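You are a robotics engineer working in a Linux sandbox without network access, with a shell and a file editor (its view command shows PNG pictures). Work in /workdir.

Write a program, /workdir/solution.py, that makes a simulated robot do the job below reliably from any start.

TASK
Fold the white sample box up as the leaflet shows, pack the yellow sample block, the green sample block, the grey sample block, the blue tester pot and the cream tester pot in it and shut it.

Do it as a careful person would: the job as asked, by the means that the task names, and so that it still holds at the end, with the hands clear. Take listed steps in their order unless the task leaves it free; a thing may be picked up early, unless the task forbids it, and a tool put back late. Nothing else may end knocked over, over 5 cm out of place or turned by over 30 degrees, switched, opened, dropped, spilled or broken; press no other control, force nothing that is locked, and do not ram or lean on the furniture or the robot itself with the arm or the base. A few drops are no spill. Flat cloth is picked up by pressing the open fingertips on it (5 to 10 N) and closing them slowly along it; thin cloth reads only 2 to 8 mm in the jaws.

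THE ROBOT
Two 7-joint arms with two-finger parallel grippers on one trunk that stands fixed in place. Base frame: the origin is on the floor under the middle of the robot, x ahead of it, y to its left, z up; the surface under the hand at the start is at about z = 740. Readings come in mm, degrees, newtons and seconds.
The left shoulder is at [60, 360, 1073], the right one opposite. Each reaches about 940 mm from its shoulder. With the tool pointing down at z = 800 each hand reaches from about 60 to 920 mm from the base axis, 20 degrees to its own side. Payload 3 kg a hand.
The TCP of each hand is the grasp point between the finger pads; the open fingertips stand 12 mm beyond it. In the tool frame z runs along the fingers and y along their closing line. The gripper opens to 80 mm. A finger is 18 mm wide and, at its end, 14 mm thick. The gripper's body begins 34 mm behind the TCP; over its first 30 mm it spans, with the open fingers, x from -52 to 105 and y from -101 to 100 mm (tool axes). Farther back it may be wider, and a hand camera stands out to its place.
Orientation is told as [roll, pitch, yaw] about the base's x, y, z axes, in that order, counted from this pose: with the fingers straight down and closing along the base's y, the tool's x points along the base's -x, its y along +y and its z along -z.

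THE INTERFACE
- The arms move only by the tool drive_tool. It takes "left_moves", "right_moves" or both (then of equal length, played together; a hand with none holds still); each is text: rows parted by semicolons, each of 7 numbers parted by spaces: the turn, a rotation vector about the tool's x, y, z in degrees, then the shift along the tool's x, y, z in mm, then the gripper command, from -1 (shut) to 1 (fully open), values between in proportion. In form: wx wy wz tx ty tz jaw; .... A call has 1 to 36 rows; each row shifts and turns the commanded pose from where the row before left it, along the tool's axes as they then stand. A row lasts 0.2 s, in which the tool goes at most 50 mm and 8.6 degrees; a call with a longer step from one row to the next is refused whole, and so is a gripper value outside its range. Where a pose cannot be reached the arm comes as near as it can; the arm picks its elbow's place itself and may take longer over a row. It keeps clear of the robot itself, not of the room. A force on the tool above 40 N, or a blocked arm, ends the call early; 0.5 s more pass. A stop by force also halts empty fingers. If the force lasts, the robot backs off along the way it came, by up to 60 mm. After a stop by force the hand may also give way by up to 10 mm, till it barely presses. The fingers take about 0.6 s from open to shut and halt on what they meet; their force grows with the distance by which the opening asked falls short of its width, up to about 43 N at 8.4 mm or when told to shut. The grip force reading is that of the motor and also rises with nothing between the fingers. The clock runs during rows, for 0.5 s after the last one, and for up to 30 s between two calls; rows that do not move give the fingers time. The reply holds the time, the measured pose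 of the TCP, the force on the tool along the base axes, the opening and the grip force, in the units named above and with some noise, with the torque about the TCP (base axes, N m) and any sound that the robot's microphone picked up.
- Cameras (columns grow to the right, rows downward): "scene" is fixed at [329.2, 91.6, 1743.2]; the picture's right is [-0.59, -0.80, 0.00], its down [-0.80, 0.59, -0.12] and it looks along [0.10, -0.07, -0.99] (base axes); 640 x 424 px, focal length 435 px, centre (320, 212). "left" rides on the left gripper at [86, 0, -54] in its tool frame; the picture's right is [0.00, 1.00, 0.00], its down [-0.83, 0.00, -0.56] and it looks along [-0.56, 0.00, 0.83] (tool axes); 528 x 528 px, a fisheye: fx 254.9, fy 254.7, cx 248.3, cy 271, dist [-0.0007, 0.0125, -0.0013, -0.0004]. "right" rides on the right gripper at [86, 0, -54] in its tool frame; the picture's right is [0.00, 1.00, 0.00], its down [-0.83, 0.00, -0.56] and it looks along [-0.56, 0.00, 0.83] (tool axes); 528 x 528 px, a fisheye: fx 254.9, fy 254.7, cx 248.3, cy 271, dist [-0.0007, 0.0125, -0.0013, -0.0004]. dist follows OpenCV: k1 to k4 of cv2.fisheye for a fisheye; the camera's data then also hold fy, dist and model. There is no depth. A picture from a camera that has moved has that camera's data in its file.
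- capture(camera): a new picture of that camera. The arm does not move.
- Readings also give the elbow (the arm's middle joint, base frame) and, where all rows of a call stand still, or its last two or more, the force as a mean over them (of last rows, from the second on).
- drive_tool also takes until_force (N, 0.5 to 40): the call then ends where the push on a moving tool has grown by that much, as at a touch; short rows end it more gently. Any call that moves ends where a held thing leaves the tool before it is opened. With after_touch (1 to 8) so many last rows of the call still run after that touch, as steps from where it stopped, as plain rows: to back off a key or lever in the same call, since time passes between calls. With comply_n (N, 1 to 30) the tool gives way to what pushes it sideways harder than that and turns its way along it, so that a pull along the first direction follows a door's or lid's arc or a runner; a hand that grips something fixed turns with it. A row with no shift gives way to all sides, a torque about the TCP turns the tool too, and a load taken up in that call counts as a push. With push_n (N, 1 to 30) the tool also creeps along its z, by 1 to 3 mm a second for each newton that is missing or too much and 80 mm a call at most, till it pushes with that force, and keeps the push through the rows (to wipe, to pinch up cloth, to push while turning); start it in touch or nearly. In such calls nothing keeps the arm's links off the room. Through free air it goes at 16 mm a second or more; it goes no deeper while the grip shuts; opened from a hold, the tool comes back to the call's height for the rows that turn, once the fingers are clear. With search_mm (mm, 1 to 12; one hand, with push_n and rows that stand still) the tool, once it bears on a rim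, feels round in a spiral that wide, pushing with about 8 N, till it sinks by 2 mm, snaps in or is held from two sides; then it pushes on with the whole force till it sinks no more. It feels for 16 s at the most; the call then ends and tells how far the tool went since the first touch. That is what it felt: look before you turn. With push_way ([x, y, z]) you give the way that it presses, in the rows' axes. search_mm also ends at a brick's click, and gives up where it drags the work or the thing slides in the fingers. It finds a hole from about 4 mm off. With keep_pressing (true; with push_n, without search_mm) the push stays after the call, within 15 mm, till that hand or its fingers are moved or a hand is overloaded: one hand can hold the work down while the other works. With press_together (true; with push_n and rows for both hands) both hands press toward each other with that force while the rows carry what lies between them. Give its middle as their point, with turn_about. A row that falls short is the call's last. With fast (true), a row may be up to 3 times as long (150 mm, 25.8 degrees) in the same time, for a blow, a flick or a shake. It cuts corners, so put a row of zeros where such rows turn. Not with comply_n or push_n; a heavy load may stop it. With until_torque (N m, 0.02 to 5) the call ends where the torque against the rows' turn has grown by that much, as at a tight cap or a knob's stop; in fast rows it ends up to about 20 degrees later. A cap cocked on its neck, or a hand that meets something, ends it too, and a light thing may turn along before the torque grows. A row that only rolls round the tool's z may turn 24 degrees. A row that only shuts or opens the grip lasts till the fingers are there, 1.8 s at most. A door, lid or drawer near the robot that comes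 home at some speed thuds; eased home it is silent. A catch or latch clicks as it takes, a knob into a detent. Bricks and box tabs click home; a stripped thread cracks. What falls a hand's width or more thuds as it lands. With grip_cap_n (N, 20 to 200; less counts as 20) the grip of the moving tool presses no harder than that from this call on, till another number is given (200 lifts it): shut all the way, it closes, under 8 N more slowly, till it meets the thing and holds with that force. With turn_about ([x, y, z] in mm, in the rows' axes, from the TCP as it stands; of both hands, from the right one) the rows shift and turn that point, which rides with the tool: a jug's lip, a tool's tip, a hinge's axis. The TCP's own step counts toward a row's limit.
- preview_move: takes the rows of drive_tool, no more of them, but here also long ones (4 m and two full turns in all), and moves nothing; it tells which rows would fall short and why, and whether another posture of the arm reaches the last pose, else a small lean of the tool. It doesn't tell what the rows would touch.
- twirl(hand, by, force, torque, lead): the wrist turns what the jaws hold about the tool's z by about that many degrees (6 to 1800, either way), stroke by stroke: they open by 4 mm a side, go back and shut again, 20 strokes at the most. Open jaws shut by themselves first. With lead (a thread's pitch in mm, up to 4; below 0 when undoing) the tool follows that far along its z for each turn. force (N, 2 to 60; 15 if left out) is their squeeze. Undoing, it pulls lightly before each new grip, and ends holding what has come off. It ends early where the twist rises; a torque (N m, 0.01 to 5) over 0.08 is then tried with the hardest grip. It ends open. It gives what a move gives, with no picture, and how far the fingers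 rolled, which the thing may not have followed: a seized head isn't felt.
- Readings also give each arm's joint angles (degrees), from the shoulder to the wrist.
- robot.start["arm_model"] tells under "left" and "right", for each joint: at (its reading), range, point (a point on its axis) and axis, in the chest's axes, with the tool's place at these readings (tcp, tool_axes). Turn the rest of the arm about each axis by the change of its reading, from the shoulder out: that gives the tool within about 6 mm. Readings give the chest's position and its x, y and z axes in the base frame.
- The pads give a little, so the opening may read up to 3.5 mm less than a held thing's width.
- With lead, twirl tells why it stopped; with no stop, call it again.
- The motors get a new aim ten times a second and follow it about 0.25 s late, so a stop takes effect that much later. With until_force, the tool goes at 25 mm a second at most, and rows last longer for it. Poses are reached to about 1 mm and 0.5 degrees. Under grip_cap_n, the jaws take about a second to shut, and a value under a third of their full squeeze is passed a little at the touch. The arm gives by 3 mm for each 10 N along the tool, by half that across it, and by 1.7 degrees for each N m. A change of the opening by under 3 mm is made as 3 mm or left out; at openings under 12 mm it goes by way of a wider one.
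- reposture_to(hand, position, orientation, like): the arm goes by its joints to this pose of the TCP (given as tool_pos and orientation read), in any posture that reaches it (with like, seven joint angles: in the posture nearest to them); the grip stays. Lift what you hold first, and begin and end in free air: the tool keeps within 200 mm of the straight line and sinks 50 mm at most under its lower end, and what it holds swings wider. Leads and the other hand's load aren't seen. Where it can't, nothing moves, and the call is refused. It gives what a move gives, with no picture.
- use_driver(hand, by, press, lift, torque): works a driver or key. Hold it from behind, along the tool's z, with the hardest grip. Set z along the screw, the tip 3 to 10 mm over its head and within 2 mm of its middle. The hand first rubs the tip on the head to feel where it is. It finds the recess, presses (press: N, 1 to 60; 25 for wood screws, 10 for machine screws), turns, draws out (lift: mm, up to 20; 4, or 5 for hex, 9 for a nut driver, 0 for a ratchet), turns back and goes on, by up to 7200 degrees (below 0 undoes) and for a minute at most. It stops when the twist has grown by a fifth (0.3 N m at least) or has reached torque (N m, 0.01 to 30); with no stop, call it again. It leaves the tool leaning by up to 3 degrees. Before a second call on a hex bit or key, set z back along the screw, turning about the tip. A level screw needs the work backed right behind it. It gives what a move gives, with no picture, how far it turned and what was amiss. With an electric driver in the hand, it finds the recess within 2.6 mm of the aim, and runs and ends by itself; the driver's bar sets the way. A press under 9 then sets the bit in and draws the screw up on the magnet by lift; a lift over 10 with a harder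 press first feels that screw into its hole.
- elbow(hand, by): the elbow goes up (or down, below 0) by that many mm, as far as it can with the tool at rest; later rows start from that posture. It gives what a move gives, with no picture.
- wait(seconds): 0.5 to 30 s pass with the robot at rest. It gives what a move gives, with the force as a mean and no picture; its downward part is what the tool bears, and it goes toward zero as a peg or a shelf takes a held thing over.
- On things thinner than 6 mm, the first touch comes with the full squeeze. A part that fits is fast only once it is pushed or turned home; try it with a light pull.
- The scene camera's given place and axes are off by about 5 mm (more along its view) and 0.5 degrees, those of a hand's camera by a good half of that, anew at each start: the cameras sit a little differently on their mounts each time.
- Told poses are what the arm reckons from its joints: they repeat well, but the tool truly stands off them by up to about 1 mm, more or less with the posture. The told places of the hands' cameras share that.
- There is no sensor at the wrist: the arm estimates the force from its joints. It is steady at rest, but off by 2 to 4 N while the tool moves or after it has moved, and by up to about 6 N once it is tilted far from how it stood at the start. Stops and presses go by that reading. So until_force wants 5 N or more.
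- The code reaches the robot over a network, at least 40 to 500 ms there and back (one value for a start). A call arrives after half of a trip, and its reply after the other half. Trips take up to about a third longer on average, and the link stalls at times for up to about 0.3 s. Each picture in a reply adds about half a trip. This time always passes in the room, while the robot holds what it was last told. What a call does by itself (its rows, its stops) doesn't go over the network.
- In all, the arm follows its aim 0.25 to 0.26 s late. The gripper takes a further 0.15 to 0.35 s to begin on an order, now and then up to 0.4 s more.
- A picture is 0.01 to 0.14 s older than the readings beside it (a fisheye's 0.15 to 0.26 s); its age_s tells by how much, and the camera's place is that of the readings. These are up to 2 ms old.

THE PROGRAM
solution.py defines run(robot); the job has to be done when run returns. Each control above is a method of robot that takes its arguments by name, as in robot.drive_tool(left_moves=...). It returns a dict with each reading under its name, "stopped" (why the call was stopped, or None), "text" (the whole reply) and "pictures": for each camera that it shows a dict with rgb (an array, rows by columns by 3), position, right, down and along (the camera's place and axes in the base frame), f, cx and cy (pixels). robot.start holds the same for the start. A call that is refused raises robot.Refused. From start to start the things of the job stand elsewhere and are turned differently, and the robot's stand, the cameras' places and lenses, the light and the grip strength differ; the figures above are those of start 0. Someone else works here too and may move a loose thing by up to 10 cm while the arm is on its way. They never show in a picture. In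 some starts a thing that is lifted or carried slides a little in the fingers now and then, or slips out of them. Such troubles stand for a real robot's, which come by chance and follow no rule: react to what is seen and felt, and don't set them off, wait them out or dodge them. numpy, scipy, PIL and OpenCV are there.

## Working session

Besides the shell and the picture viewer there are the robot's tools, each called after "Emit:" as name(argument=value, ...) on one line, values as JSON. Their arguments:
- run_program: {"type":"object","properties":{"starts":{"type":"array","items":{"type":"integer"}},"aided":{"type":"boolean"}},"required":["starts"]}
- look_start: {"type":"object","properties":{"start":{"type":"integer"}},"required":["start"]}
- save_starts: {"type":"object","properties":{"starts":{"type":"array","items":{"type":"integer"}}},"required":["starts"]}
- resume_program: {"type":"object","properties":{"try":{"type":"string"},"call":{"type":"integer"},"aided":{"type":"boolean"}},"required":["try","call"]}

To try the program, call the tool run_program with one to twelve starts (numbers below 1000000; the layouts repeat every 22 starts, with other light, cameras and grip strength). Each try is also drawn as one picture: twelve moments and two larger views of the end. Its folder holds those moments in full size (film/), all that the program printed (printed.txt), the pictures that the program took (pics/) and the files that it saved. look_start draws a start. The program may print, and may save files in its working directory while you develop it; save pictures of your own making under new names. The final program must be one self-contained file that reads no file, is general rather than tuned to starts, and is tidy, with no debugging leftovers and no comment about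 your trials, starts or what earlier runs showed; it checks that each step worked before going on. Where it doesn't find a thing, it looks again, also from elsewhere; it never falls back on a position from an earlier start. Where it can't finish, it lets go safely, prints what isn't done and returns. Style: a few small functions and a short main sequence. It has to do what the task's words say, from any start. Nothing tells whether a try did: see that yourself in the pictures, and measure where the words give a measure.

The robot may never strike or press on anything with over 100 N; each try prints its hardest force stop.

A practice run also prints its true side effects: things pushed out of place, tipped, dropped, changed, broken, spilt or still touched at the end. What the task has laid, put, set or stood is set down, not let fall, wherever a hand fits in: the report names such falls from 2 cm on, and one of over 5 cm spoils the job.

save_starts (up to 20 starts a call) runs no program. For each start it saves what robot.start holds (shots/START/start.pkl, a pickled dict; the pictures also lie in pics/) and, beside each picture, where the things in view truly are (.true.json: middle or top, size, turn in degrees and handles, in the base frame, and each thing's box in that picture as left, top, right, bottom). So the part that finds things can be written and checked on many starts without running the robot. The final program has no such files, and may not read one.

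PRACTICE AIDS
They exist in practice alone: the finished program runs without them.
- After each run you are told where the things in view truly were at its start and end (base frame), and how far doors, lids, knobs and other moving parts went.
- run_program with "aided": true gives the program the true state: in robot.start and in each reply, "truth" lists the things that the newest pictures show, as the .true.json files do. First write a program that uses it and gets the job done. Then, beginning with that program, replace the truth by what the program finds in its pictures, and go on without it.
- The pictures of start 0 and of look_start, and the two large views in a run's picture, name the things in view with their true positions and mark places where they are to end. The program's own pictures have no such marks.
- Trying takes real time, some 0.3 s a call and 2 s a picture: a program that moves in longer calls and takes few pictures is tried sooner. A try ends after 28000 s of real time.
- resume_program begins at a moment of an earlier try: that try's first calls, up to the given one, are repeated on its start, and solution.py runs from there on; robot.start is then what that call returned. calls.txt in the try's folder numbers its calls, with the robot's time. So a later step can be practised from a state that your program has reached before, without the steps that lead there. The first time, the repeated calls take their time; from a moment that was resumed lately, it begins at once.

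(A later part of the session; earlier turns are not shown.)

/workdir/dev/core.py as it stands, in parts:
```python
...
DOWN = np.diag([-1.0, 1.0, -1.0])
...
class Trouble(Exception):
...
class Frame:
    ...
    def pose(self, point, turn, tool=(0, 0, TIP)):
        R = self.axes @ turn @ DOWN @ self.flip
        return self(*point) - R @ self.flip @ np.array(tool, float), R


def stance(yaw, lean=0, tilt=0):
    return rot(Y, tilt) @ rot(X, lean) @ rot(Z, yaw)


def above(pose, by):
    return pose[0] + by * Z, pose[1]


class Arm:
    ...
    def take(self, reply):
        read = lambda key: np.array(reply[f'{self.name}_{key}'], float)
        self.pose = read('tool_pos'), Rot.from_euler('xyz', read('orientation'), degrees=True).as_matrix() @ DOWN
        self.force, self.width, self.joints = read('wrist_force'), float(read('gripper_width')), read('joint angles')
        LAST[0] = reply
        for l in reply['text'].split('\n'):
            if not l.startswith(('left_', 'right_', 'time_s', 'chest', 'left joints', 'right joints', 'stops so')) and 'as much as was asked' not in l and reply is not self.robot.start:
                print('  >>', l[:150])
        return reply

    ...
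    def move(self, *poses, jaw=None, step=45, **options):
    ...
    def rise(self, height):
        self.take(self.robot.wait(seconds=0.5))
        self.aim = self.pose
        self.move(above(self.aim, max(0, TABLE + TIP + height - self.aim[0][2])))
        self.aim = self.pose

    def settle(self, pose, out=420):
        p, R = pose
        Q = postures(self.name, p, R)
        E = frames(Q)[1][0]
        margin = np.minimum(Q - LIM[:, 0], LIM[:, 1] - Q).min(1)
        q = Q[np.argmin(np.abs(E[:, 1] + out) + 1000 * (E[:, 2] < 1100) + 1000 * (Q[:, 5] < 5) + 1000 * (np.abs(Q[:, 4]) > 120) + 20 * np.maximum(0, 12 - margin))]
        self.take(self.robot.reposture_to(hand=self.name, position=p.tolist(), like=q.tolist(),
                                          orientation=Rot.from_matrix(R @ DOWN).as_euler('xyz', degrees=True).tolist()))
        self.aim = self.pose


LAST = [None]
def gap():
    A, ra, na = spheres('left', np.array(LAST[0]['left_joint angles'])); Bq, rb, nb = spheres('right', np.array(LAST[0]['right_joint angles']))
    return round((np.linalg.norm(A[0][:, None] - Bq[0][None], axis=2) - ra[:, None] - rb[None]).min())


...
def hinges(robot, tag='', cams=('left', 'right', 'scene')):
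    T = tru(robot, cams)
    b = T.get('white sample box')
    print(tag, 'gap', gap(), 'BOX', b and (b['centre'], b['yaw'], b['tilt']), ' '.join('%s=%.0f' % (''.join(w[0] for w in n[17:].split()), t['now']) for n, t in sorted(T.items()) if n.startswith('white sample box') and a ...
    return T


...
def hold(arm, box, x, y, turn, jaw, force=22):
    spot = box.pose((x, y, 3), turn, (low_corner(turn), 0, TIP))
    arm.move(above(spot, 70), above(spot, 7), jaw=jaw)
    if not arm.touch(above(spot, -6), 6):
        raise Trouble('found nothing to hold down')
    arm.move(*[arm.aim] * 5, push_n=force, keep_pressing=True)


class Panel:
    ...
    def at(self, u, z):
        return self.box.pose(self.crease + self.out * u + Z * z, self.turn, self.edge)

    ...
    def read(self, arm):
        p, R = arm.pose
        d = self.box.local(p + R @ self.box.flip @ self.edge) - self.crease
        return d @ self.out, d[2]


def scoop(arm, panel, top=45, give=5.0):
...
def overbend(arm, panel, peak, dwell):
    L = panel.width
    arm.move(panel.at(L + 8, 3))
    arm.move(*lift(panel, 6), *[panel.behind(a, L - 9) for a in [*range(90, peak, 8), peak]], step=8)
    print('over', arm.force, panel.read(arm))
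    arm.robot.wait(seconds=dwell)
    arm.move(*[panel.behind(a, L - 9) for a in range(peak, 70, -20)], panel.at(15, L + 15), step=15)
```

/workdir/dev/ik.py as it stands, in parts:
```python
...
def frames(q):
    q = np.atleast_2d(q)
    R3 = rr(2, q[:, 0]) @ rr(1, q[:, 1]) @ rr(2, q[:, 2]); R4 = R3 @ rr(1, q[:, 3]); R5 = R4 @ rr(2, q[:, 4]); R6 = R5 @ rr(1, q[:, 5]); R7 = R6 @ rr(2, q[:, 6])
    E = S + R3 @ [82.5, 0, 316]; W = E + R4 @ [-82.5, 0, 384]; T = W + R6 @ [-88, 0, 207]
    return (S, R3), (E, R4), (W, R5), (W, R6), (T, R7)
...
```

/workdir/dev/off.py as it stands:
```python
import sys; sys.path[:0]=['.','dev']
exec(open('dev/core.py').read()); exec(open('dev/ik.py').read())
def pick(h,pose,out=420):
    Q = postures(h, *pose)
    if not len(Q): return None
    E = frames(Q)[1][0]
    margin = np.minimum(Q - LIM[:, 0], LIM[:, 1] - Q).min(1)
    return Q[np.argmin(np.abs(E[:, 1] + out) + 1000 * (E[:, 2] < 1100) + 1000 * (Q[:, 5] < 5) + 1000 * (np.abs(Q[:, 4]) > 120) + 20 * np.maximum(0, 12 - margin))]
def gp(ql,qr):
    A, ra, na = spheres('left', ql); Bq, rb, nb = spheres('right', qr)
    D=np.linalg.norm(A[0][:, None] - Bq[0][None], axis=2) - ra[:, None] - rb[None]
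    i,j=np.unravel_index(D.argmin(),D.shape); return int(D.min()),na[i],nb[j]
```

Emit:
resume_program(try="028_start4", call=151, aided=true)

```text
start 4: the program ran to its end; ended at 416 s after 34 calls; force stops 0; side effects: sample box lid is still touched; picture: runs/029_start4/film.png
truly, at the start (base frame, mm): white sample box middle [427.0, 6.0, 742.0], turned -2.0 degrees; yellow sample block middle [610.0, 242.0, 749.0], turned 153.0 degrees; white sample box inside top [427.0, 8.0, 743.0], turned -2.0 degrees; green sample block middle [634.0, 125.0, 749.0], turned -52.0 degrees; grey sample block middle [612.0, -97.0, 749.0], turned 76.0 degrees; blue tester pot middle [544.0, -192.0, 749.0], turned -110.0 degrees; cream tester pot middle [615.0, -207.0, 749.0], turned 18.0 degrees; white sample box right lid wing middle [531.0, 210.0, 741.0], turned to 0.0 degrees (shut 90.0, open 0.0); white sample box lid middle [435.0, 211.0, 741.0], turned to 0.1 degrees (shut 90.0, open 0.0); white sample box right back ear middle [536.0, 106.0, 742.0], turned to -0.0 degrees (shut 90.0, open 0.0); white sample box lid flap middle [440.0, 306.0, 741.0], turned to -0.0 degrees (shut 90.0, open 0.0); white sample box back wall middle [431.0, 111.0, 742.0], turned to -0.1 degrees (shut 90.0, open 0.0); white sample box left lid wing middle [341.0, 218.0, 741.0], turned to 0.0 degrees (shut 90.0, open 0.0); white sample box left back ear middle [326.0, 115.0, 742.0], turned to -0.0 degrees (shut 90.0, open 0.0); white sample box right side middle [532.0, 1.0, 742.0], turned to -0.0 degrees (shut 90.0, open 0.0); white sample box right front ear middle [527.0, -106.0, 742.0], turned to 0.0 degrees (shut 90.0, open 0.0)
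truly, at the end (base frame, mm): white sample box middle [425.0, -111.0, 795.0], turned 0.0 degrees; yellow sample block middle [612.0, 334.0, 749.0], turned -180.0 degrees; white sample box inside top [425.0, -109.0, 795.0], turned 0.0 degrees; green sample block middle [634.0, 125.0, 749.0], turned -52.0 degrees; grey sample block middle [612.0, -97.0, 749.0], turned 76.0 degrees; blue tester pot middle [544.0, -192.0, 749.0], turned -110.0 degrees; cream tester pot middle [615.0, -207.0, 749.0], turned 18.0 degrees; white sample box lid middle [426.0, 74.0, 741.0], turned to -0.0 degrees (shut 90.0, open 0.0); white sample box wall top middle [425.0, -139.0, 882.0], turned to 77.8 degrees (shut 90.0, open 0.0); white sample box front wall middle [425.0, -158.0, 866.0], turned to 89.5 degrees (shut 90.0, open 0.0); white sample box lid flap middle [426.0, 170.0, 741.0], turned to 0.1 degrees (shut 90.0, open 0.0); white sample box left lid wing middle [331.0, 78.0, 742.0], turned to 0.1 degrees (shut 90.0, open 0.0); white sample box right lid wing middle [521.0, 77.0, 742.0], turned to 0.1 degrees (shut 90.0, open 0.0); white sample box back wall middle [426.0, -26.0, 741.0], turned to 40.7 degrees (shut 90.0, open 0.0); white sample box left side middle [343.0, -96.0, 813.0], turned to 88.6 degrees (shut 90.0, open 0.0); white sample box right side middle [507.0, -96.0, 813.0], turned to 88.6 degrees (shut 90.0, open 0.0)
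truly, parts that move: white sample box right lid wing turns from 90 (shut) to 0 (open) degrees: 0 at the start, 0 to 0.1 on the way, 0.1 at the end; white sample box lid turns from 90 (shut) to 0 (open) degrees: 0.1 at the start, -0.1 to 0.9 on the way, -0 at the end; white sample box right back ear turns from 90 (shut) to 0 (open) degrees: -0 at the start, -0 to 85.2 on the way, 85.2 at the end; white sample box lid flap turns from 90 (shut) to 0 (open) degrees: -0 at the start, -0 to 0.1 on the way, 0.1 at the end; white sample box back wall turns from 90 (shut) to 0 (open) degrees: -0.1 at the start, -0.1 to 40.7 on the way, 40.7 at the end; white sample box left lid wing turns from 90 (shut) to 0 (open) degrees: 0 at the start, 0 to 0.1 on the way, 0.1 at the end; white sample box left back ear turns from 90 (shut) to 0 (open) degrees: -0 at the start, -0 to 83.3 on the way, 83.3 at the end; white sample box right side turns from 90 (shut) to 0 (open) degrees: -0 at the start, -0 to 88.7 on the way, 88.6 at the end
9.3
slid gap 395 BOX ([425.0, -130.0, 742.0], 0.0, 0) fw=90 iw=103 lbe=83 lfe=90 ls=89 rbe=85 rfe=90 rs=89 wt=76
[  0.7 -14.2   2.5]
tip [  1.6 -13.7   2.8] gap 186 BOX ([425.0, -128.0, 761.0], 0.0, 14) fw=90 iw=102 lfe=91 rfe=91 wt=77
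tip [ -2.7 -17.8  16.4] gap 198 BOX ([425.0, -107.0, 799.0], 0.0, 45) fw=90 iw=102 lfe=91 rs=89 wt=77
tip [ 1.5 -7.2 19.6] gap 126 BOX ([426.0, -46.0, 824.0], 0.0, 92) fw=90 iw=101 lfe=90 l=1 rs=88 wt=78
free gap 235 BOX ([425.0, -111.0, 795.0], 0.0, 41) bw=41 fw=90 iw=101 lfe=90 ls=89 rs=89 wt=78
```

```bash
cd /workdir
tail -2 runs/029_start4/calls.txt; cat > dev/t20.py <<'E'
def run(robot):
    B = Frame(425.5, -130, 0)
    F, K = Arm(robot, 'right'), Arm(robot, 'left')
    F.rise(210)
    RK = stance(-90, -20)
    F.move(B.pose((0, 152, 210), stance(90)))
    hold(F, B, 0, 152, stance(90), 50)
    K.rise(60)
    for s in (1, -1):
        K.move(B.pose((s * 80, 280, 70), RK))
        P = Panel(B, (s * 77, 235), (s, 0), 38, RK)
        scoop(K, P)
        hinges(robot, 'scooped', ('left',))
        overbend(K, P, 165, 15)
        K.move(B.pose((s * 40, 280, 70), RK))
        hinges(robot, 'wing', ('left',))
    K.move(B.pose((30, 330, 120), stance(-90)))
    F.rise(5); F.move(above(F.aim, 40), step=3)
    hinges(robot, 'end')
E
./mk t20
```

```text
184 415.4 s capture
185 415.8 s capture
```

Emit:
resume_program(try="029_start4", call=185, aided=true)

```text
start 4: the program crashed; ended at 422 s after 4 calls; force stops 0; side effects: sample box lid is still touched; picture: runs/030_start4/film.png
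truly, at the start (base frame, mm): white sample box middle [427.0, 6.0, 742.0], turned -2.0 degrees; yellow sample block middle [610.0, 242.0, 749.0], turned 153.0 degrees; white sample box inside top [427.0, 8.0, 743.0], turned -2.0 degrees; green sample block middle [634.0, 125.0, 749.0], turned -52.0 degrees; grey sample block middle [612.0, -97.0, 749.0], turned 76.0 degrees; blue tester pot middle [544.0, -192.0, 749.0], turned -110.0 degrees; cream tester pot middle [615.0, -207.0, 749.0], turned 18.0 degrees; white sample box right lid wing middle [531.0, 210.0, 741.0], turned to 0.0 degrees (shut 90.0, open 0.0); white sample box lid middle [435.0, 211.0, 741.0], turned to 0.1 degrees (shut 90.0, open 0.0); white sample box right back ear middle [536.0, 106.0, 742.0], turned to -0.0 degrees (shut 90.0, open 0.0); white sample box lid flap middle [440.0, 306.0, 741.0], turned to -0.0 degrees (shut 90.0, open 0.0); white sample box back wall middle [431.0, 111.0, 742.0], turned to -0.1 degrees (shut 90.0, open 0.0); white sample box left lid wing middle [341.0, 218.0, 741.0], turned to 0.0 degrees (shut 90.0, open 0.0); white sample box left back ear middle [326.0, 115.0, 742.0], turned to -0.0 degrees (shut 90.0, open 0.0); white sample box right side middle [532.0, 1.0, 742.0], turned to -0.0 degrees (shut 90.0, open 0.0); white sample box right front ear middle [527.0, -106.0, 742.0], turned to 0.0 degrees (shut 90.0, open 0.0)
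truly, at the end (base frame, mm): white sample box middle [425.0, -111.0, 795.0], turned 0.0 degrees; yellow sample block middle [612.0, 334.0, 749.0], turned -180.0 degrees; white sample box inside top [425.0, -109.0, 795.0], turned 0.0 degrees; green sample block middle [634.0, 125.0, 749.0], turned -52.0 degrees; grey sample block middle [612.0, -97.0, 749.0], turned 76.0 degrees; blue tester pot middle [544.0, -192.0, 749.0], turned -110.0 degrees; cream tester pot middle [615.0, -207.0, 749.0], turned 18.0 degrees; white sample box lid middle [425.0, 75.0, 741.0], turned to -0.0 degrees (shut 90.0, open 0.0); white sample box lid flap middle [425.0, 170.0, 742.0], turned to 0.1 degrees (shut 90.0, open 0.0); white sample box right lid wing middle [520.0, 78.0, 742.0], turned to 0.2 degrees (shut 90.0, open 0.0); white sample box left lid wing middle [330.0, 78.0, 742.0], turned to 0.1 degrees (shut 90.0, open 0.0); white sample box back wall middle [425.0, -25.0, 741.0], turned to 40.8 degrees (shut 90.0, open 0.0); white sample box right back ear middle [481.0, -34.0, 761.0], turned to 85.2 degrees (shut 90.0, open 0.0); white sample box left back ear middle [370.0, -34.0, 761.0], turned to 85.8 degrees (shut 90.0, open 0.0); white sample box right side middle [508.0, -95.0, 813.0], turned to 88.6 degrees (shut 90.0, open 0.0); white sample box left side middle [343.0, -95.0, 813.0], turned to 88.6 degrees (shut 90.0, open 0.0)
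truly, parts that move: white sample box right lid wing turns from 90 (shut) to 0 (open) degrees: 0 at the start, 0 to 0.2 on the way, 0.2 at the end; white sample box lid turns from 90 (shut) to 0 (open) degrees: 0.1 at the start, 0 to 0.6 on the way, -0 at the end; white sample box right back ear turns from 90 (shut) to 0 (open) degrees: -0 at the start, -0 to 85.2 on the way, 85.2 at the end; white sample box lid flap turns from 90 (shut) to 0 (open) degrees: -0 at the start, -0 to 0.1 on the way, 0.1 at the end; white sample box back wall turns from 90 (shut) to 0 (open) degrees: -0.1 at the start, -0.3 to 40.8 on the way, 40.8 at the end; white sample box left lid wing turns from 90 (shut) to 0 (open) degrees: 0 at the start, 0 to 0.1 on the way, 0.1 at the end; white sample box left back ear turns from 90 (shut) to 0 (open) degrees: -0 at the start, -0 to 85.8 on the way, 85.8 at the end; white sample box right side turns from 90 (shut) to 0 (open) degrees: -0 at the start, -0 to 88.6 on the way, 88.6 at the end
  >> right hand out of reach, approached as far as the arm can: row 4 (row 4: the arm would meet the other arm; short by 9.0 mm and 0.0 degrees)
Traceback (most recent call last):
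  File "solution.py", line 256, in run
    hold(F, B, 0, 152, stance(90), 50)
    ~~~~^^^^^^^^^^^^^^^^^^^^^^^^^^^^^^
  File "solution.py", line 146, in hold
    arm.move(above(spot, 70), above(spot, 7), jaw=jaw)
    ~~~~~~~~^^^^^^^^^^^^^^^^^^^^^^^^^^^^^^^^^^^^^^^^^^
  File "solution.py", line 92, in move
    raise Trouble(f'the {self.name} arm was held up')
<run_path>.Trouble: the right arm was held up
```

```bash
cd /workdir; cat > dev/q.py <<'E'
exec(open('dev/off.py').read())
for xc,yc in ((425,-130),(520,-130),(640,-130)):
  B=Frame(xc,yc,0)
  for of,ok in ((300,300),(360,360),(420,420),(480,480),(540,540),(480,360)):
    qf=pick('right',B.pose((0,152,3),stance(90,0)),of)
    o=[gp(pick('left',B.pose((0,240,3),stance(-90,-20)),ok),qf)]
    for s in (1,-1):
        P=Panel(B,(s*77,235),(s,0),38,stance(-90,-20))
        for p in (P.at(46,0),P.at(-28,5)):
            q=pick('left',p,ok); o.append(gp(q,qf) if q is not None and qf is not None else None)
    print(xc,of,ok,' '.join('%d:%s/%s'%v if v else '-' for v in o), qf.astype(int), frames(qf)[1][0].astype(int))
E
python3 dev/q.py
python3 - <<'E'
s=open('/workdir/dev/core.py').read()
s=s.replace("""                    raise Trouble(f'the {self.name} arm was held up')""","""                    print('HELD', gap(), [(LAST[0][h + '_joint angles'], LAST[0][h + '_elbow']) for h in ('left', 'right')], self.pose[0])
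                    raise Trouble(f'the {self.name} arm was held up')""")
open('/workdir/dev/core.py','w').write(s)
E
```

```text
425 300 300 -42:plate/l7 -30:plate/l7 -35:plate/l7 -30:plate/l7 -55:plate/l7 [  3  41  37 125 -52  30  -8] [[ 314 -293 1266]]
425 360 360 -42:plate/l7 1:plate/l6 32:l7/l7 60:l7/l7 -55:plate/l7 [-12  54  54 122 -71  44   1] [[ 353 -356 1216]]
425 420 420 45:l7/l7 60:plate/l6 32:l7/l7 60:l7/l7 32:l7/l7 [-21  67  64 122 -82  57   4] [[ 372 -400 1158]]
425 480 480 45:l7/l7 60:l7/l7 32:l7/l7 60:l7/l7 32:l7/l7 [-21  67  64 122 -82  57   4] [[ 372 -400 1158]]
425 540 540 45:l7/l7 60:l7/l7 32:l7/l7 60:l7/l7 32:l7/l7 [-21  67  64 122 -82  57   4] [[ 372 -400 1158]]
425 480 360 -42:plate/l7 1:plate/l6 32:l7/l7 60:l7/l7 -55:plate/l7 [-21  67  64 122 -82  57   4] [[ 372 -400 1158]]
520 300 300 -6:plate/l6 -24:plate/l6 -11:plate/l7 2:plate/plate 1:plate/l6 [  2  48  36 110 -47  37 -20] [[ 337 -299 1233]]
520 360 360 45:l7/l7 1:plate/l6 32:l7/l7 7:plate/l7 32:l7/l7 [-12  61  54 108 -68  50 -11] [[ 367 -360 1182]]
520 420 420 45:l7/l7 42:plate/l6 32:l7/l7 60:l7/l7 32:l7/l7 [-19  73  64 108 -80  61  -8] [[ 379 -395 1131]]
520 480 480 45:l7/l7 60:l7/l7 32:l7/l7 60:l7/l7 32:l7/l7 [-19  73  64 108 -80  61  -8] [[ 379 -395 1131]]
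520 540 540 45:l7/l7 60:l7/l7 32:l7/l7 60:l7/l7 32:l7/l7 [-19  73  64 108 -80  61  -8] [[ 379 -395 1131]]
520 480 360 45:l7/l7 1:plate/l6 32:l7/l7 7:plate/l7 32:l7/l7 [-19  73  64 108 -80  61  -8] [[ 379 -395 1131]]
640 300 300 16:plate/l6 -17:plate/l6 6:plate/l6 6:plate/plate 4:plate/plate [  1  61  39  86 -47  49 -32] [[ 367 -299 1166]]
640 360 360 45:l7/l7 6:plate/l6 32:l7/l7 60:l7/l7 32:l7/l7 [ -8  71  55  84 -65  59 -26] [[ 381 -337 1127]]
640 420 420 45:l7/l7 36:plate/l6 32:l7/l7 60:l7/l7 32:l7/l7 [ -8  71  55  84 -65  59 -26] [[ 381 -337 1127]]
640 480 480 45:l7/l7 42:plate/l6 32:l7/l7 60:l7/l7 32:l7/l7 [ -8  71  55  84 -65  59 -26] [[ 381 -337 1127]]
640 540 540 45:l7/l7 42:plate/l6 32:l7/l7 60:l7/l7 32:l7/l7 [ -8  71  55  84 -65  59 -26] [[ 381 -337 1127]]
640 480 360 45:l7/l7 6:plate/l6 32:l7/l7 60:l7/l7 32:l7/l7 [ -8  71  55  84 -65  59 -26] [[ 381 -337 1127]]
```

```bash
cd /workdir; sed -i 's/def settle(self, pose, out=420)/def settle(self, pose, out=480)/' dev/core.py; sed -i 's/    F.move(B.pose((0, 152, 210), stance(90)))/    F.move(B.pose((0, 120, 210), stance(90))); print(F.joints); F.settle(B.pose((0, 140, 120), stance(90))); print(F.joints, K.joints, gap())/' dev/t20.py; ./mk t20
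```

```text
(no output)
```

Emit:
resume_program(try="029_start4", call=185, aided=true)

```text
start 4: the program crashed; ended at 425 s after 5 calls; force stops 1, the hardest at 40 N; side effects: sample box lid is still touched; picture: runs/031_start4/film.png
truly, at the start (base frame, mm): white sample box middle [427.0, 6.0, 742.0], turned -2.0 degrees; yellow sample block middle [610.0, 242.0, 749.0], turned 153.0 degrees; white sample box inside top [427.0, 8.0, 743.0], turned -2.0 degrees; green sample block middle [634.0, 125.0, 749.0], turned -52.0 degrees; grey sample block middle [612.0, -97.0, 749.0], turned 76.0 degrees; blue tester pot middle [544.0, -192.0, 749.0], turned -110.0 degrees; cream tester pot middle [615.0, -207.0, 749.0], turned 18.0 degrees; white sample box right lid wing middle [531.0, 210.0, 741.0], turned to 0.0 degrees (shut 90.0, open 0.0); white sample box lid middle [435.0, 211.0, 741.0], turned to 0.1 degrees (shut 90.0, open 0.0); white sample box right back ear middle [536.0, 106.0, 742.0], turned to -0.0 degrees (shut 90.0, open 0.0); white sample box lid flap middle [440.0, 306.0, 741.0], turned to -0.0 degrees (shut 90.0, open 0.0); white sample box back wall middle [431.0, 111.0, 742.0], turned to -0.1 degrees (shut 90.0, open 0.0); white sample box left lid wing middle [341.0, 218.0, 741.0], turned to 0.0 degrees (shut 90.0, open 0.0); white sample box left back ear middle [326.0, 115.0, 742.0], turned to -0.0 degrees (shut 90.0, open 0.0); white sample box right side middle [532.0, 1.0, 742.0], turned to -0.0 degrees (shut 90.0, open 0.0); white sample box right front ear middle [527.0, -106.0, 742.0], turned to 0.0 degrees (shut 90.0, open 0.0)
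truly, at the end (base frame, mm): white sample box middle [426.0, -111.0, 795.0], turned 0.0 degrees; yellow sample block middle [612.0, 334.0, 749.0], turned -180.0 degrees; white sample box inside top [426.0, -108.0, 795.0], turned 0.0 degrees; green sample block middle [634.0, 125.0, 749.0], turned -52.0 degrees; grey sample block middle [612.0, -97.0, 749.0], turned 76.0 degrees; blue tester pot middle [544.0, -192.0, 749.0], turned -110.0 degrees; cream tester pot middle [615.0, -207.0, 749.0], turned 18.0 degrees; white sample box lid middle [425.0, 75.0, 741.0], turned to -0.0 degrees (shut 90.0, open 0.0); white sample box back wall middle [426.0, -25.0, 741.0], turned to 40.7 degrees (shut 90.0, open 0.0); white sample box lid flap middle [425.0, 170.0, 742.0], turned to 0.1 degrees (shut 90.0, open 0.0); white sample box right back ear middle [481.0, -34.0, 761.0], turned to 85.2 degrees (shut 90.0, open 0.0); white sample box left back ear middle [370.0, -34.0, 761.0], turned to 85.8 degrees (shut 90.0, open 0.0); white sample box right lid wing middle [520.0, 78.0, 742.0], turned to 0.2 degrees (shut 90.0, open 0.0); white sample box left lid wing middle [330.0, 78.0, 742.0], turned to 0.1 degrees (shut 90.0, open 0.0); white sample box right side middle [508.0, -95.0, 813.0], turned to 88.6 degrees (shut 90.0, open 0.0); white sample box left side middle [343.0, -95.0, 813.0], turned to 88.6 degrees (shut 90.0, open 0.0)
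truly, parts that move: white sample box right lid wing turns from 90 (shut) to 0 (open) degrees: 0 at the start, 0 to 0.2 on the way, 0.2 at the end; white sample box lid turns from 90 (shut) to 0 (open) degrees: 0.1 at the start, -0 to 0.1 on the way, -0 at the end; white sample box right back ear turns from 90 (shut) to 0 (open) degrees: -0 at the start, -0 to 85.2 on the way, 85.2 at the end; white sample box lid flap turns from 90 (shut) to 0 (open) degrees: -0 at the start, -0 to 0.1 on the way, 0.1 at the end; white sample box back wall turns from 90 (shut) to 0 (open) degrees: -0.1 at the start, -0.1 to 40.8 on the way, 40.7 at the end; white sample box left lid wing turns from 90 (shut) to 0 (open) degrees: 0 at the start, 0 to 0.1 on the way, 0.1 at the end; white sample box left back ear turns from 90 (shut) to 0 (open) degrees: -0 at the start, -0 to 85.8 on the way, 85.8 at the end; white sample box right side turns from 90 (shut) to 0 (open) degrees: -0 at the start, -0 to 88.6 on the way, 88.6 at the end
[-91.4  -2.3 135.1 134.1   2.3  44.3 -47.9]
[-31.8  63.7  81.2 127.4 -73.   67.8   0.2] [ -9.8  33.1  36.  149.4   1.6  -4.4 -71.2] 71
  >> stopped in row 4 (right hand): the force on the tool passed its limit at 40 N (the readings are from after the stop) (hand on the other arm); the comm
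HELD 40 [([-10.2, 33.0, 36.2, 149.6, 1.4, -4.4, -71.1], [292.9, 352.0, 1301.9]), ([-24.2, 69.1, 69.5, 123.3, -82.2, 62.0, 3.3], [369.9, -415.0, 1159.2])] [426.3  21.7 781.1]
Traceback (most recent call last):
  File "solution.py", line 257, in run
    hold(F, B, 0, 152, stance(90), 50)
    ~~~~^^^^^^^^^^^^^^^^^^^^^^^^^^^^^^
  File "solution.py", line 147, in hold
    arm.move(above(spot, 70), above(spot, 7), jaw=jaw)
    ~~~~~~~~^^^^^^^^^^^^^^^^^^^^^^^^^^^^^^^^^^^^^^^^^^
  File "solution.py", line 93, in move
    raise Trouble(f'the {self.name} arm was held up')
<run_path>.Trouble: the right arm was held up
```

```bash
cd /workdir; python3 - <<'E'
s=open('/workdir/dev/core.py').read()
s=s.replace("""        LAST[0] = reply
""","""        LAST[0] = reply
        open('log.txt', 'a').write(repr((self.name, reply['time_s'], [list(reply[h + k]) for h in ('left', 'right') for k in ('_tool_pos', '_orientation', '_joint angles', '_wrist_force')])) + '\\n')
""")
open('/workdir/dev/core.py','w').write(s)
E
cat > dev/t21.py <<'E'
def run(robot):
    B = Frame(500, -100, 0)
    F, K = Arm(robot, 'right'), Arm(robot, 'left')
    K.move((np.array([400, 450, 1100.]), DOWN))
    for out, yaw, lean in ((480, 90, 15), (480, 90, 0), (300, 90, 0), (450, 0, 0)):
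        P = lambda x, y, z, a=0: B.pose((x, y, z), stance(yaw + a, lean))
        F.settle(P(0, 0, 200), out)
        for p in (P(0, 0, 140), P(0, 0, 60), P(100, 0, 60), P(-100, 0, 60), P(0, 0, 60), P(0, 120, 60), P(0, -120, 60), P(0, 0, 60), P(0, 0, 60, -70), P(0, 0, 60, 70), P(0, 0, 60)):
            F.move(p)
        F.move(*[F.aim] * 20)
        F.move(P(0, 0, 200))
E
./mk t21
```

```text
(no output)
```

Emit:
run_program(starts=[4])

```text
start 4: the program ran to its end; ended at 126 s after 57 calls; force stops 0; side effects: none; picture: runs/032_start4/film.png
truly, at the start (base frame, mm): white sample box middle [427.0, 6.0, 742.0], turned -2.0 degrees; yellow sample block middle [610.0, 242.0, 749.0], turned 153.0 degrees; white sample box inside top [427.0, 8.0, 743.0], turned -2.0 degrees; green sample block middle [634.0, 125.0, 749.0], turned -52.0 degrees; grey sample block middle [612.0, -97.0, 749.0], turned 76.0 degrees; blue tester pot middle [544.0, -192.0, 749.0], turned -110.0 degrees; cream tester pot middle [615.0, -207.0, 749.0], turned 18.0 degrees; white sample box right lid wing middle [531.0, 210.0, 741.0], turned to 0.0 degrees (shut 90.0, open 0.0); white sample box lid middle [435.0, 211.0, 741.0], turned to 0.1 degrees (shut 90.0, open 0.0); white sample box right back ear middle [536.0, 106.0, 742.0], turned to -0.0 degrees (shut 90.0, open 0.0); white sample box lid flap middle [440.0, 306.0, 741.0], turned to -0.0 degrees (shut 90.0, open 0.0); white sample box back wall middle [431.0, 111.0, 742.0], turned to -0.1 degrees (shut 90.0, open 0.0); white sample box left lid wing middle [341.0, 218.0, 741.0], turned to 0.0 degrees (shut 90.0, open 0.0); white sample box left back ear middle [326.0, 115.0, 742.0], turned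 to -0.0 degrees (shut 90.0, open 0.0); white sample box right side middle [532.0, 1.0, 742.0], turned to -0.0 degrees (shut 90.0, open 0.0); white sample box right front ear middle [527.0, -106.0, 742.0], turned to 0.0 degrees (shut 90.0, open 0.0)
truly, at the end (base frame, mm): white sample box middle [427.0, 6.0, 742.0], turned -2.0 degrees; yellow sample block middle [610.0, 242.0, 749.0], turned 153.0 degrees; white sample box inside top [427.0, 8.0, 743.0], turned -2.0 degrees; green sample block middle [634.0, 125.0, 749.0], turned -52.0 degrees; grey sample block middle [612.0, -97.0, 749.0], turned 76.0 degrees; blue tester pot middle [544.0, -192.0, 749.0], turned -110.0 degrees; cream tester pot middle [615.0, -207.0, 749.0], turned 18.0 degrees; white sample box right front ear middle [527.0, -106.0, 742.0], turned to 0.0 degrees (shut 90.0, open 0.0); white sample box front wall middle [422.0, -99.0, 742.0], turned to 0.0 degrees (shut 90.0, open 0.0); white sample box wall top middle [421.0, -126.0, 742.0], turned to 0.0 degrees (shut 90.0, open 0.0); white sample box inner wall middle [420.0, -153.0, 742.0], turned to 0.0 degrees (shut 90.0, open 0.0); white sample box right side middle [532.0, 1.0, 742.0], turned to -0.0 degrees (shut 90.0, open 0.0); white sample box left front ear middle [317.0, -97.0, 742.0], turned to 0.0 degrees (shut 90.0, open 0.0); white sample box right back ear middle [536.0, 106.0, 742.0], turned to -0.0 degrees (shut 90.0, open 0.0); white sample box left side middle [322.0, 10.0, 742.0], turned to -0.0 degrees (shut 90.0, open 0.0); white sample box back wall middle [431.0, 111.0, 742.0], turned to -0.1 degrees (shut 90.0, open 0.0)
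truly, parts that move: white sample box right lid wing turns from 90 (shut) to 0 (open) degrees: 0 at the start, 0 to 0 on the way, 0 at the end; white sample box lid turns from 90 (shut) to 0 (open) degrees: 0.1 at the start, 0.1 to 0.1 on the way, 0.1 at the end; white sample box right back ear turns from 90 (shut) to 0 (open) degrees: -0 at the start, -0 to -0 on the way, -0 at the end; white sample box lid flap turns from 90 (shut) to 0 (open) degrees: -0 at the start, -0 to -0 on the way, -0 at the end; white sample box back wall turns from 90 (shut) to 0 (open) degrees: -0.1 at the start, -0.1 to -0.1 on the way, -0.1 at the end; white sample box left lid wing turns from 90 (shut) to 0 (open) degrees: 0 at the start, 0 to 0 on the way, 0 at the end; white sample box left back ear turns from 90 (shut) to 0 (open) degrees: -0 at the start, -0 to -0 on the way, -0 at the end; white sample box right side turns from 90 (shut) to 0 (open) degrees: -0 at the start, -0 to -0 on the way, -0 at the end
```

```bash
cd /workdir; cat > dev/q.py <<'E'
exec(open('dev/off.py').read())
L=[eval(l) for l in open('runs/032_start4/log.txt')]
def jac(q):
    J=np.zeros((6,7)); F0=frames(q)[4]
    for k in range(7):
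        d=q.copy(); d[k]+=.01; F=frames(d)[4]
        J[:3,k]=(F[0][0]-F0[0][0])/.01; J[3:,k]=Rot.from_matrix(F[1][0]@F0[1][0].T).as_rotvec(degrees=True)/.01
    return J
def follow(q,p,R,n=20):
    q=q.copy(); F=frames(q)[4]; p0,R0=F[0][0],F[1][0]; rv=Rot.from_matrix(R@R0.T).as_rotvec()
    for k in range(1,n+3):
        t=min(1,k/n); F=frames(q)[4]
        e=np.r_[p0+(p-p0)*t-F[0][0], Rot.from_matrix(Rot.from_rotvec(rv*t).as_matrix()@R0@F[1][0].T).as_rotvec(degrees=True)]
        q+=np.linalg.pinv(jac(q))@e
    return q
prev=None
for h,t,d in L[3:]:
    p,o,q=np.array(d[4]),d[5],np.array(d[6])
    if prev is not None:
        R=Rot.from_euler('xyz',o,degrees=True).as_matrix()@DOWN
        print(p.astype(int),int(o[2]),q.astype(int),int(frames(q)[1][0][0][1]),'pinv',int(frames(follow(prev,p,R))[1][0][0][1]))
    prev=q
E
python3 dev/q.py | head -42
```

```text
[ 499 -102  891] 89 [-49  36  72 137 -40  31 -36] -465 pinv -467
[ 499 -103  811] 89 [-34  40  54 135 -50  22 -31] -443 pinv -446
[ 598 -103  811] 89 [-31  50  53 117 -46  33 -40] -446 pinv -445
[ 399 -102  811] 89 [-33  29  53 150 -55  11 -19] -416 pinv -417
[ 499 -103  811] 89 [-35  41  54 135 -50  23 -31] -446 pinv -445
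[499  17 810] 89 [-16  46  51 122 -51  27 -20] -372 pinv -372
[ 498 -221  811] 89 [-55  38  58 143 -49  23 -45] -510 pinv -513
[ 499 -102  811] 89 [-34  40  54 135 -50  23 -31] -443 pinv -442
[ 499 -102  810] 18 [-23  32  44 137 -29  15  24] -393 pinv -393
[ 499 -102  811] 160 [-43  50  61 133 -64  31 -93] -490 pinv -492
[ 499 -102  811] 89 [-35  41  54 135 -51  23 -30] -446 pinv -444
[ 499 -102  811] 89 [-35  41  54 135 -51  23 -30] -446 pinv -446
[ 498 -102  950] 89 [-60  34  86 137 -35  39 -38] -479 pinv -480
[500 -99 952] 89 [-52  37  86 130 -46  57 -27] -466 pinv -425
[ 499 -100  891] 90 [-44  39  74 131 -52  50 -23] -453 pinv -456
[ 499 -100  811] 90 [-34  45  61 129 -63  45 -17] -443 pinv -440
[ 599 -100  812] 90 [-28  53  57 111 -59  52 -28] -431 pinv -431
[ 400 -101  811] 90 [-38  37  65 144 -66  37  -7] -436 pinv -439
[ 499 -100  812] 90 [-34  45  61 129 -62  44 -18] -442 pinv -441
[499  19 811] 90 [-15  52  58 115 -61  51 -11] -367 pinv -366
[ 499 -221  812] 90 [-53  40  63 139 -64  39 -29] -501 pinv -502
[ 499 -100  812] 90 [-33  45  60 129 -62  44 -18] -440 pinv -441
[ 499 -100  811] 19 [-26  37  53 130 -53  37  47] -405 pinv -403
[ 499 -100  812] 160 [-38  52  66 129 -70  51 -85] -471 pinv -472
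[ 499 -100  812] 89 [-33  45  60 129 -62  44 -18] -441 pinv -442
[ 499 -100  812] 90 [-34  45  61 129 -62  44 -18] -441 pinv -441
[ 499 -100  951] 90 [-52  37  86 130 -46  56 -27] -463 pinv -462
[500 -99 952] 90 [ 60   3 -29 133   2  43 -61] -299 pinv -463
[499 -99 890] 89 [ 61  12 -30 135  10  34 -66] -259 pinv -262
[499 -99 811] 89 [ 56  23 -23 134  21  25 -74] -214 pinv -213
[599 -99 811] 89 [ 49  34 -23 115  23  34 -79] -199 pinv -201
[399 -99 811] 89 [ 65  14 -23 150  19  17 -66] -236 pinv -234
[499 -99 811] 89 [ 57  24 -23 133  22  25 -75] -212 pinv -214
[499  20 811] 89 [ 63  31 -22 119  21  32 -63] -166 pinv -165
[ 498 -220  811] 89 [ 46  18 -24 143  22  20 -88] -261 pinv -258
[499 -99 811] 89 [ 57  23 -24 134  22  25 -74] -212 pinv -215
[499 -99 811] 19 [ 70  27 -35 133  34  28 -13] -184 pinv -182
[499 -99 811] 159 [  41   21  -10  134    8   24 -135] -241 pinv -240
[499 -99 811] 89 [ 57  23 -24 133  22  26 -75] -212 pinv -215
[499 -99 811] 89 [ 57  23 -24 133  22  26 -75] -212 pinv -212
[ 499 -100  951] 89 [ 62   3 -31 133   3  43 -61] -299 pinv -298
[ 499 -100  952] 0 [-51  31  84 131 -40  53  59] -445 pinv -297
```

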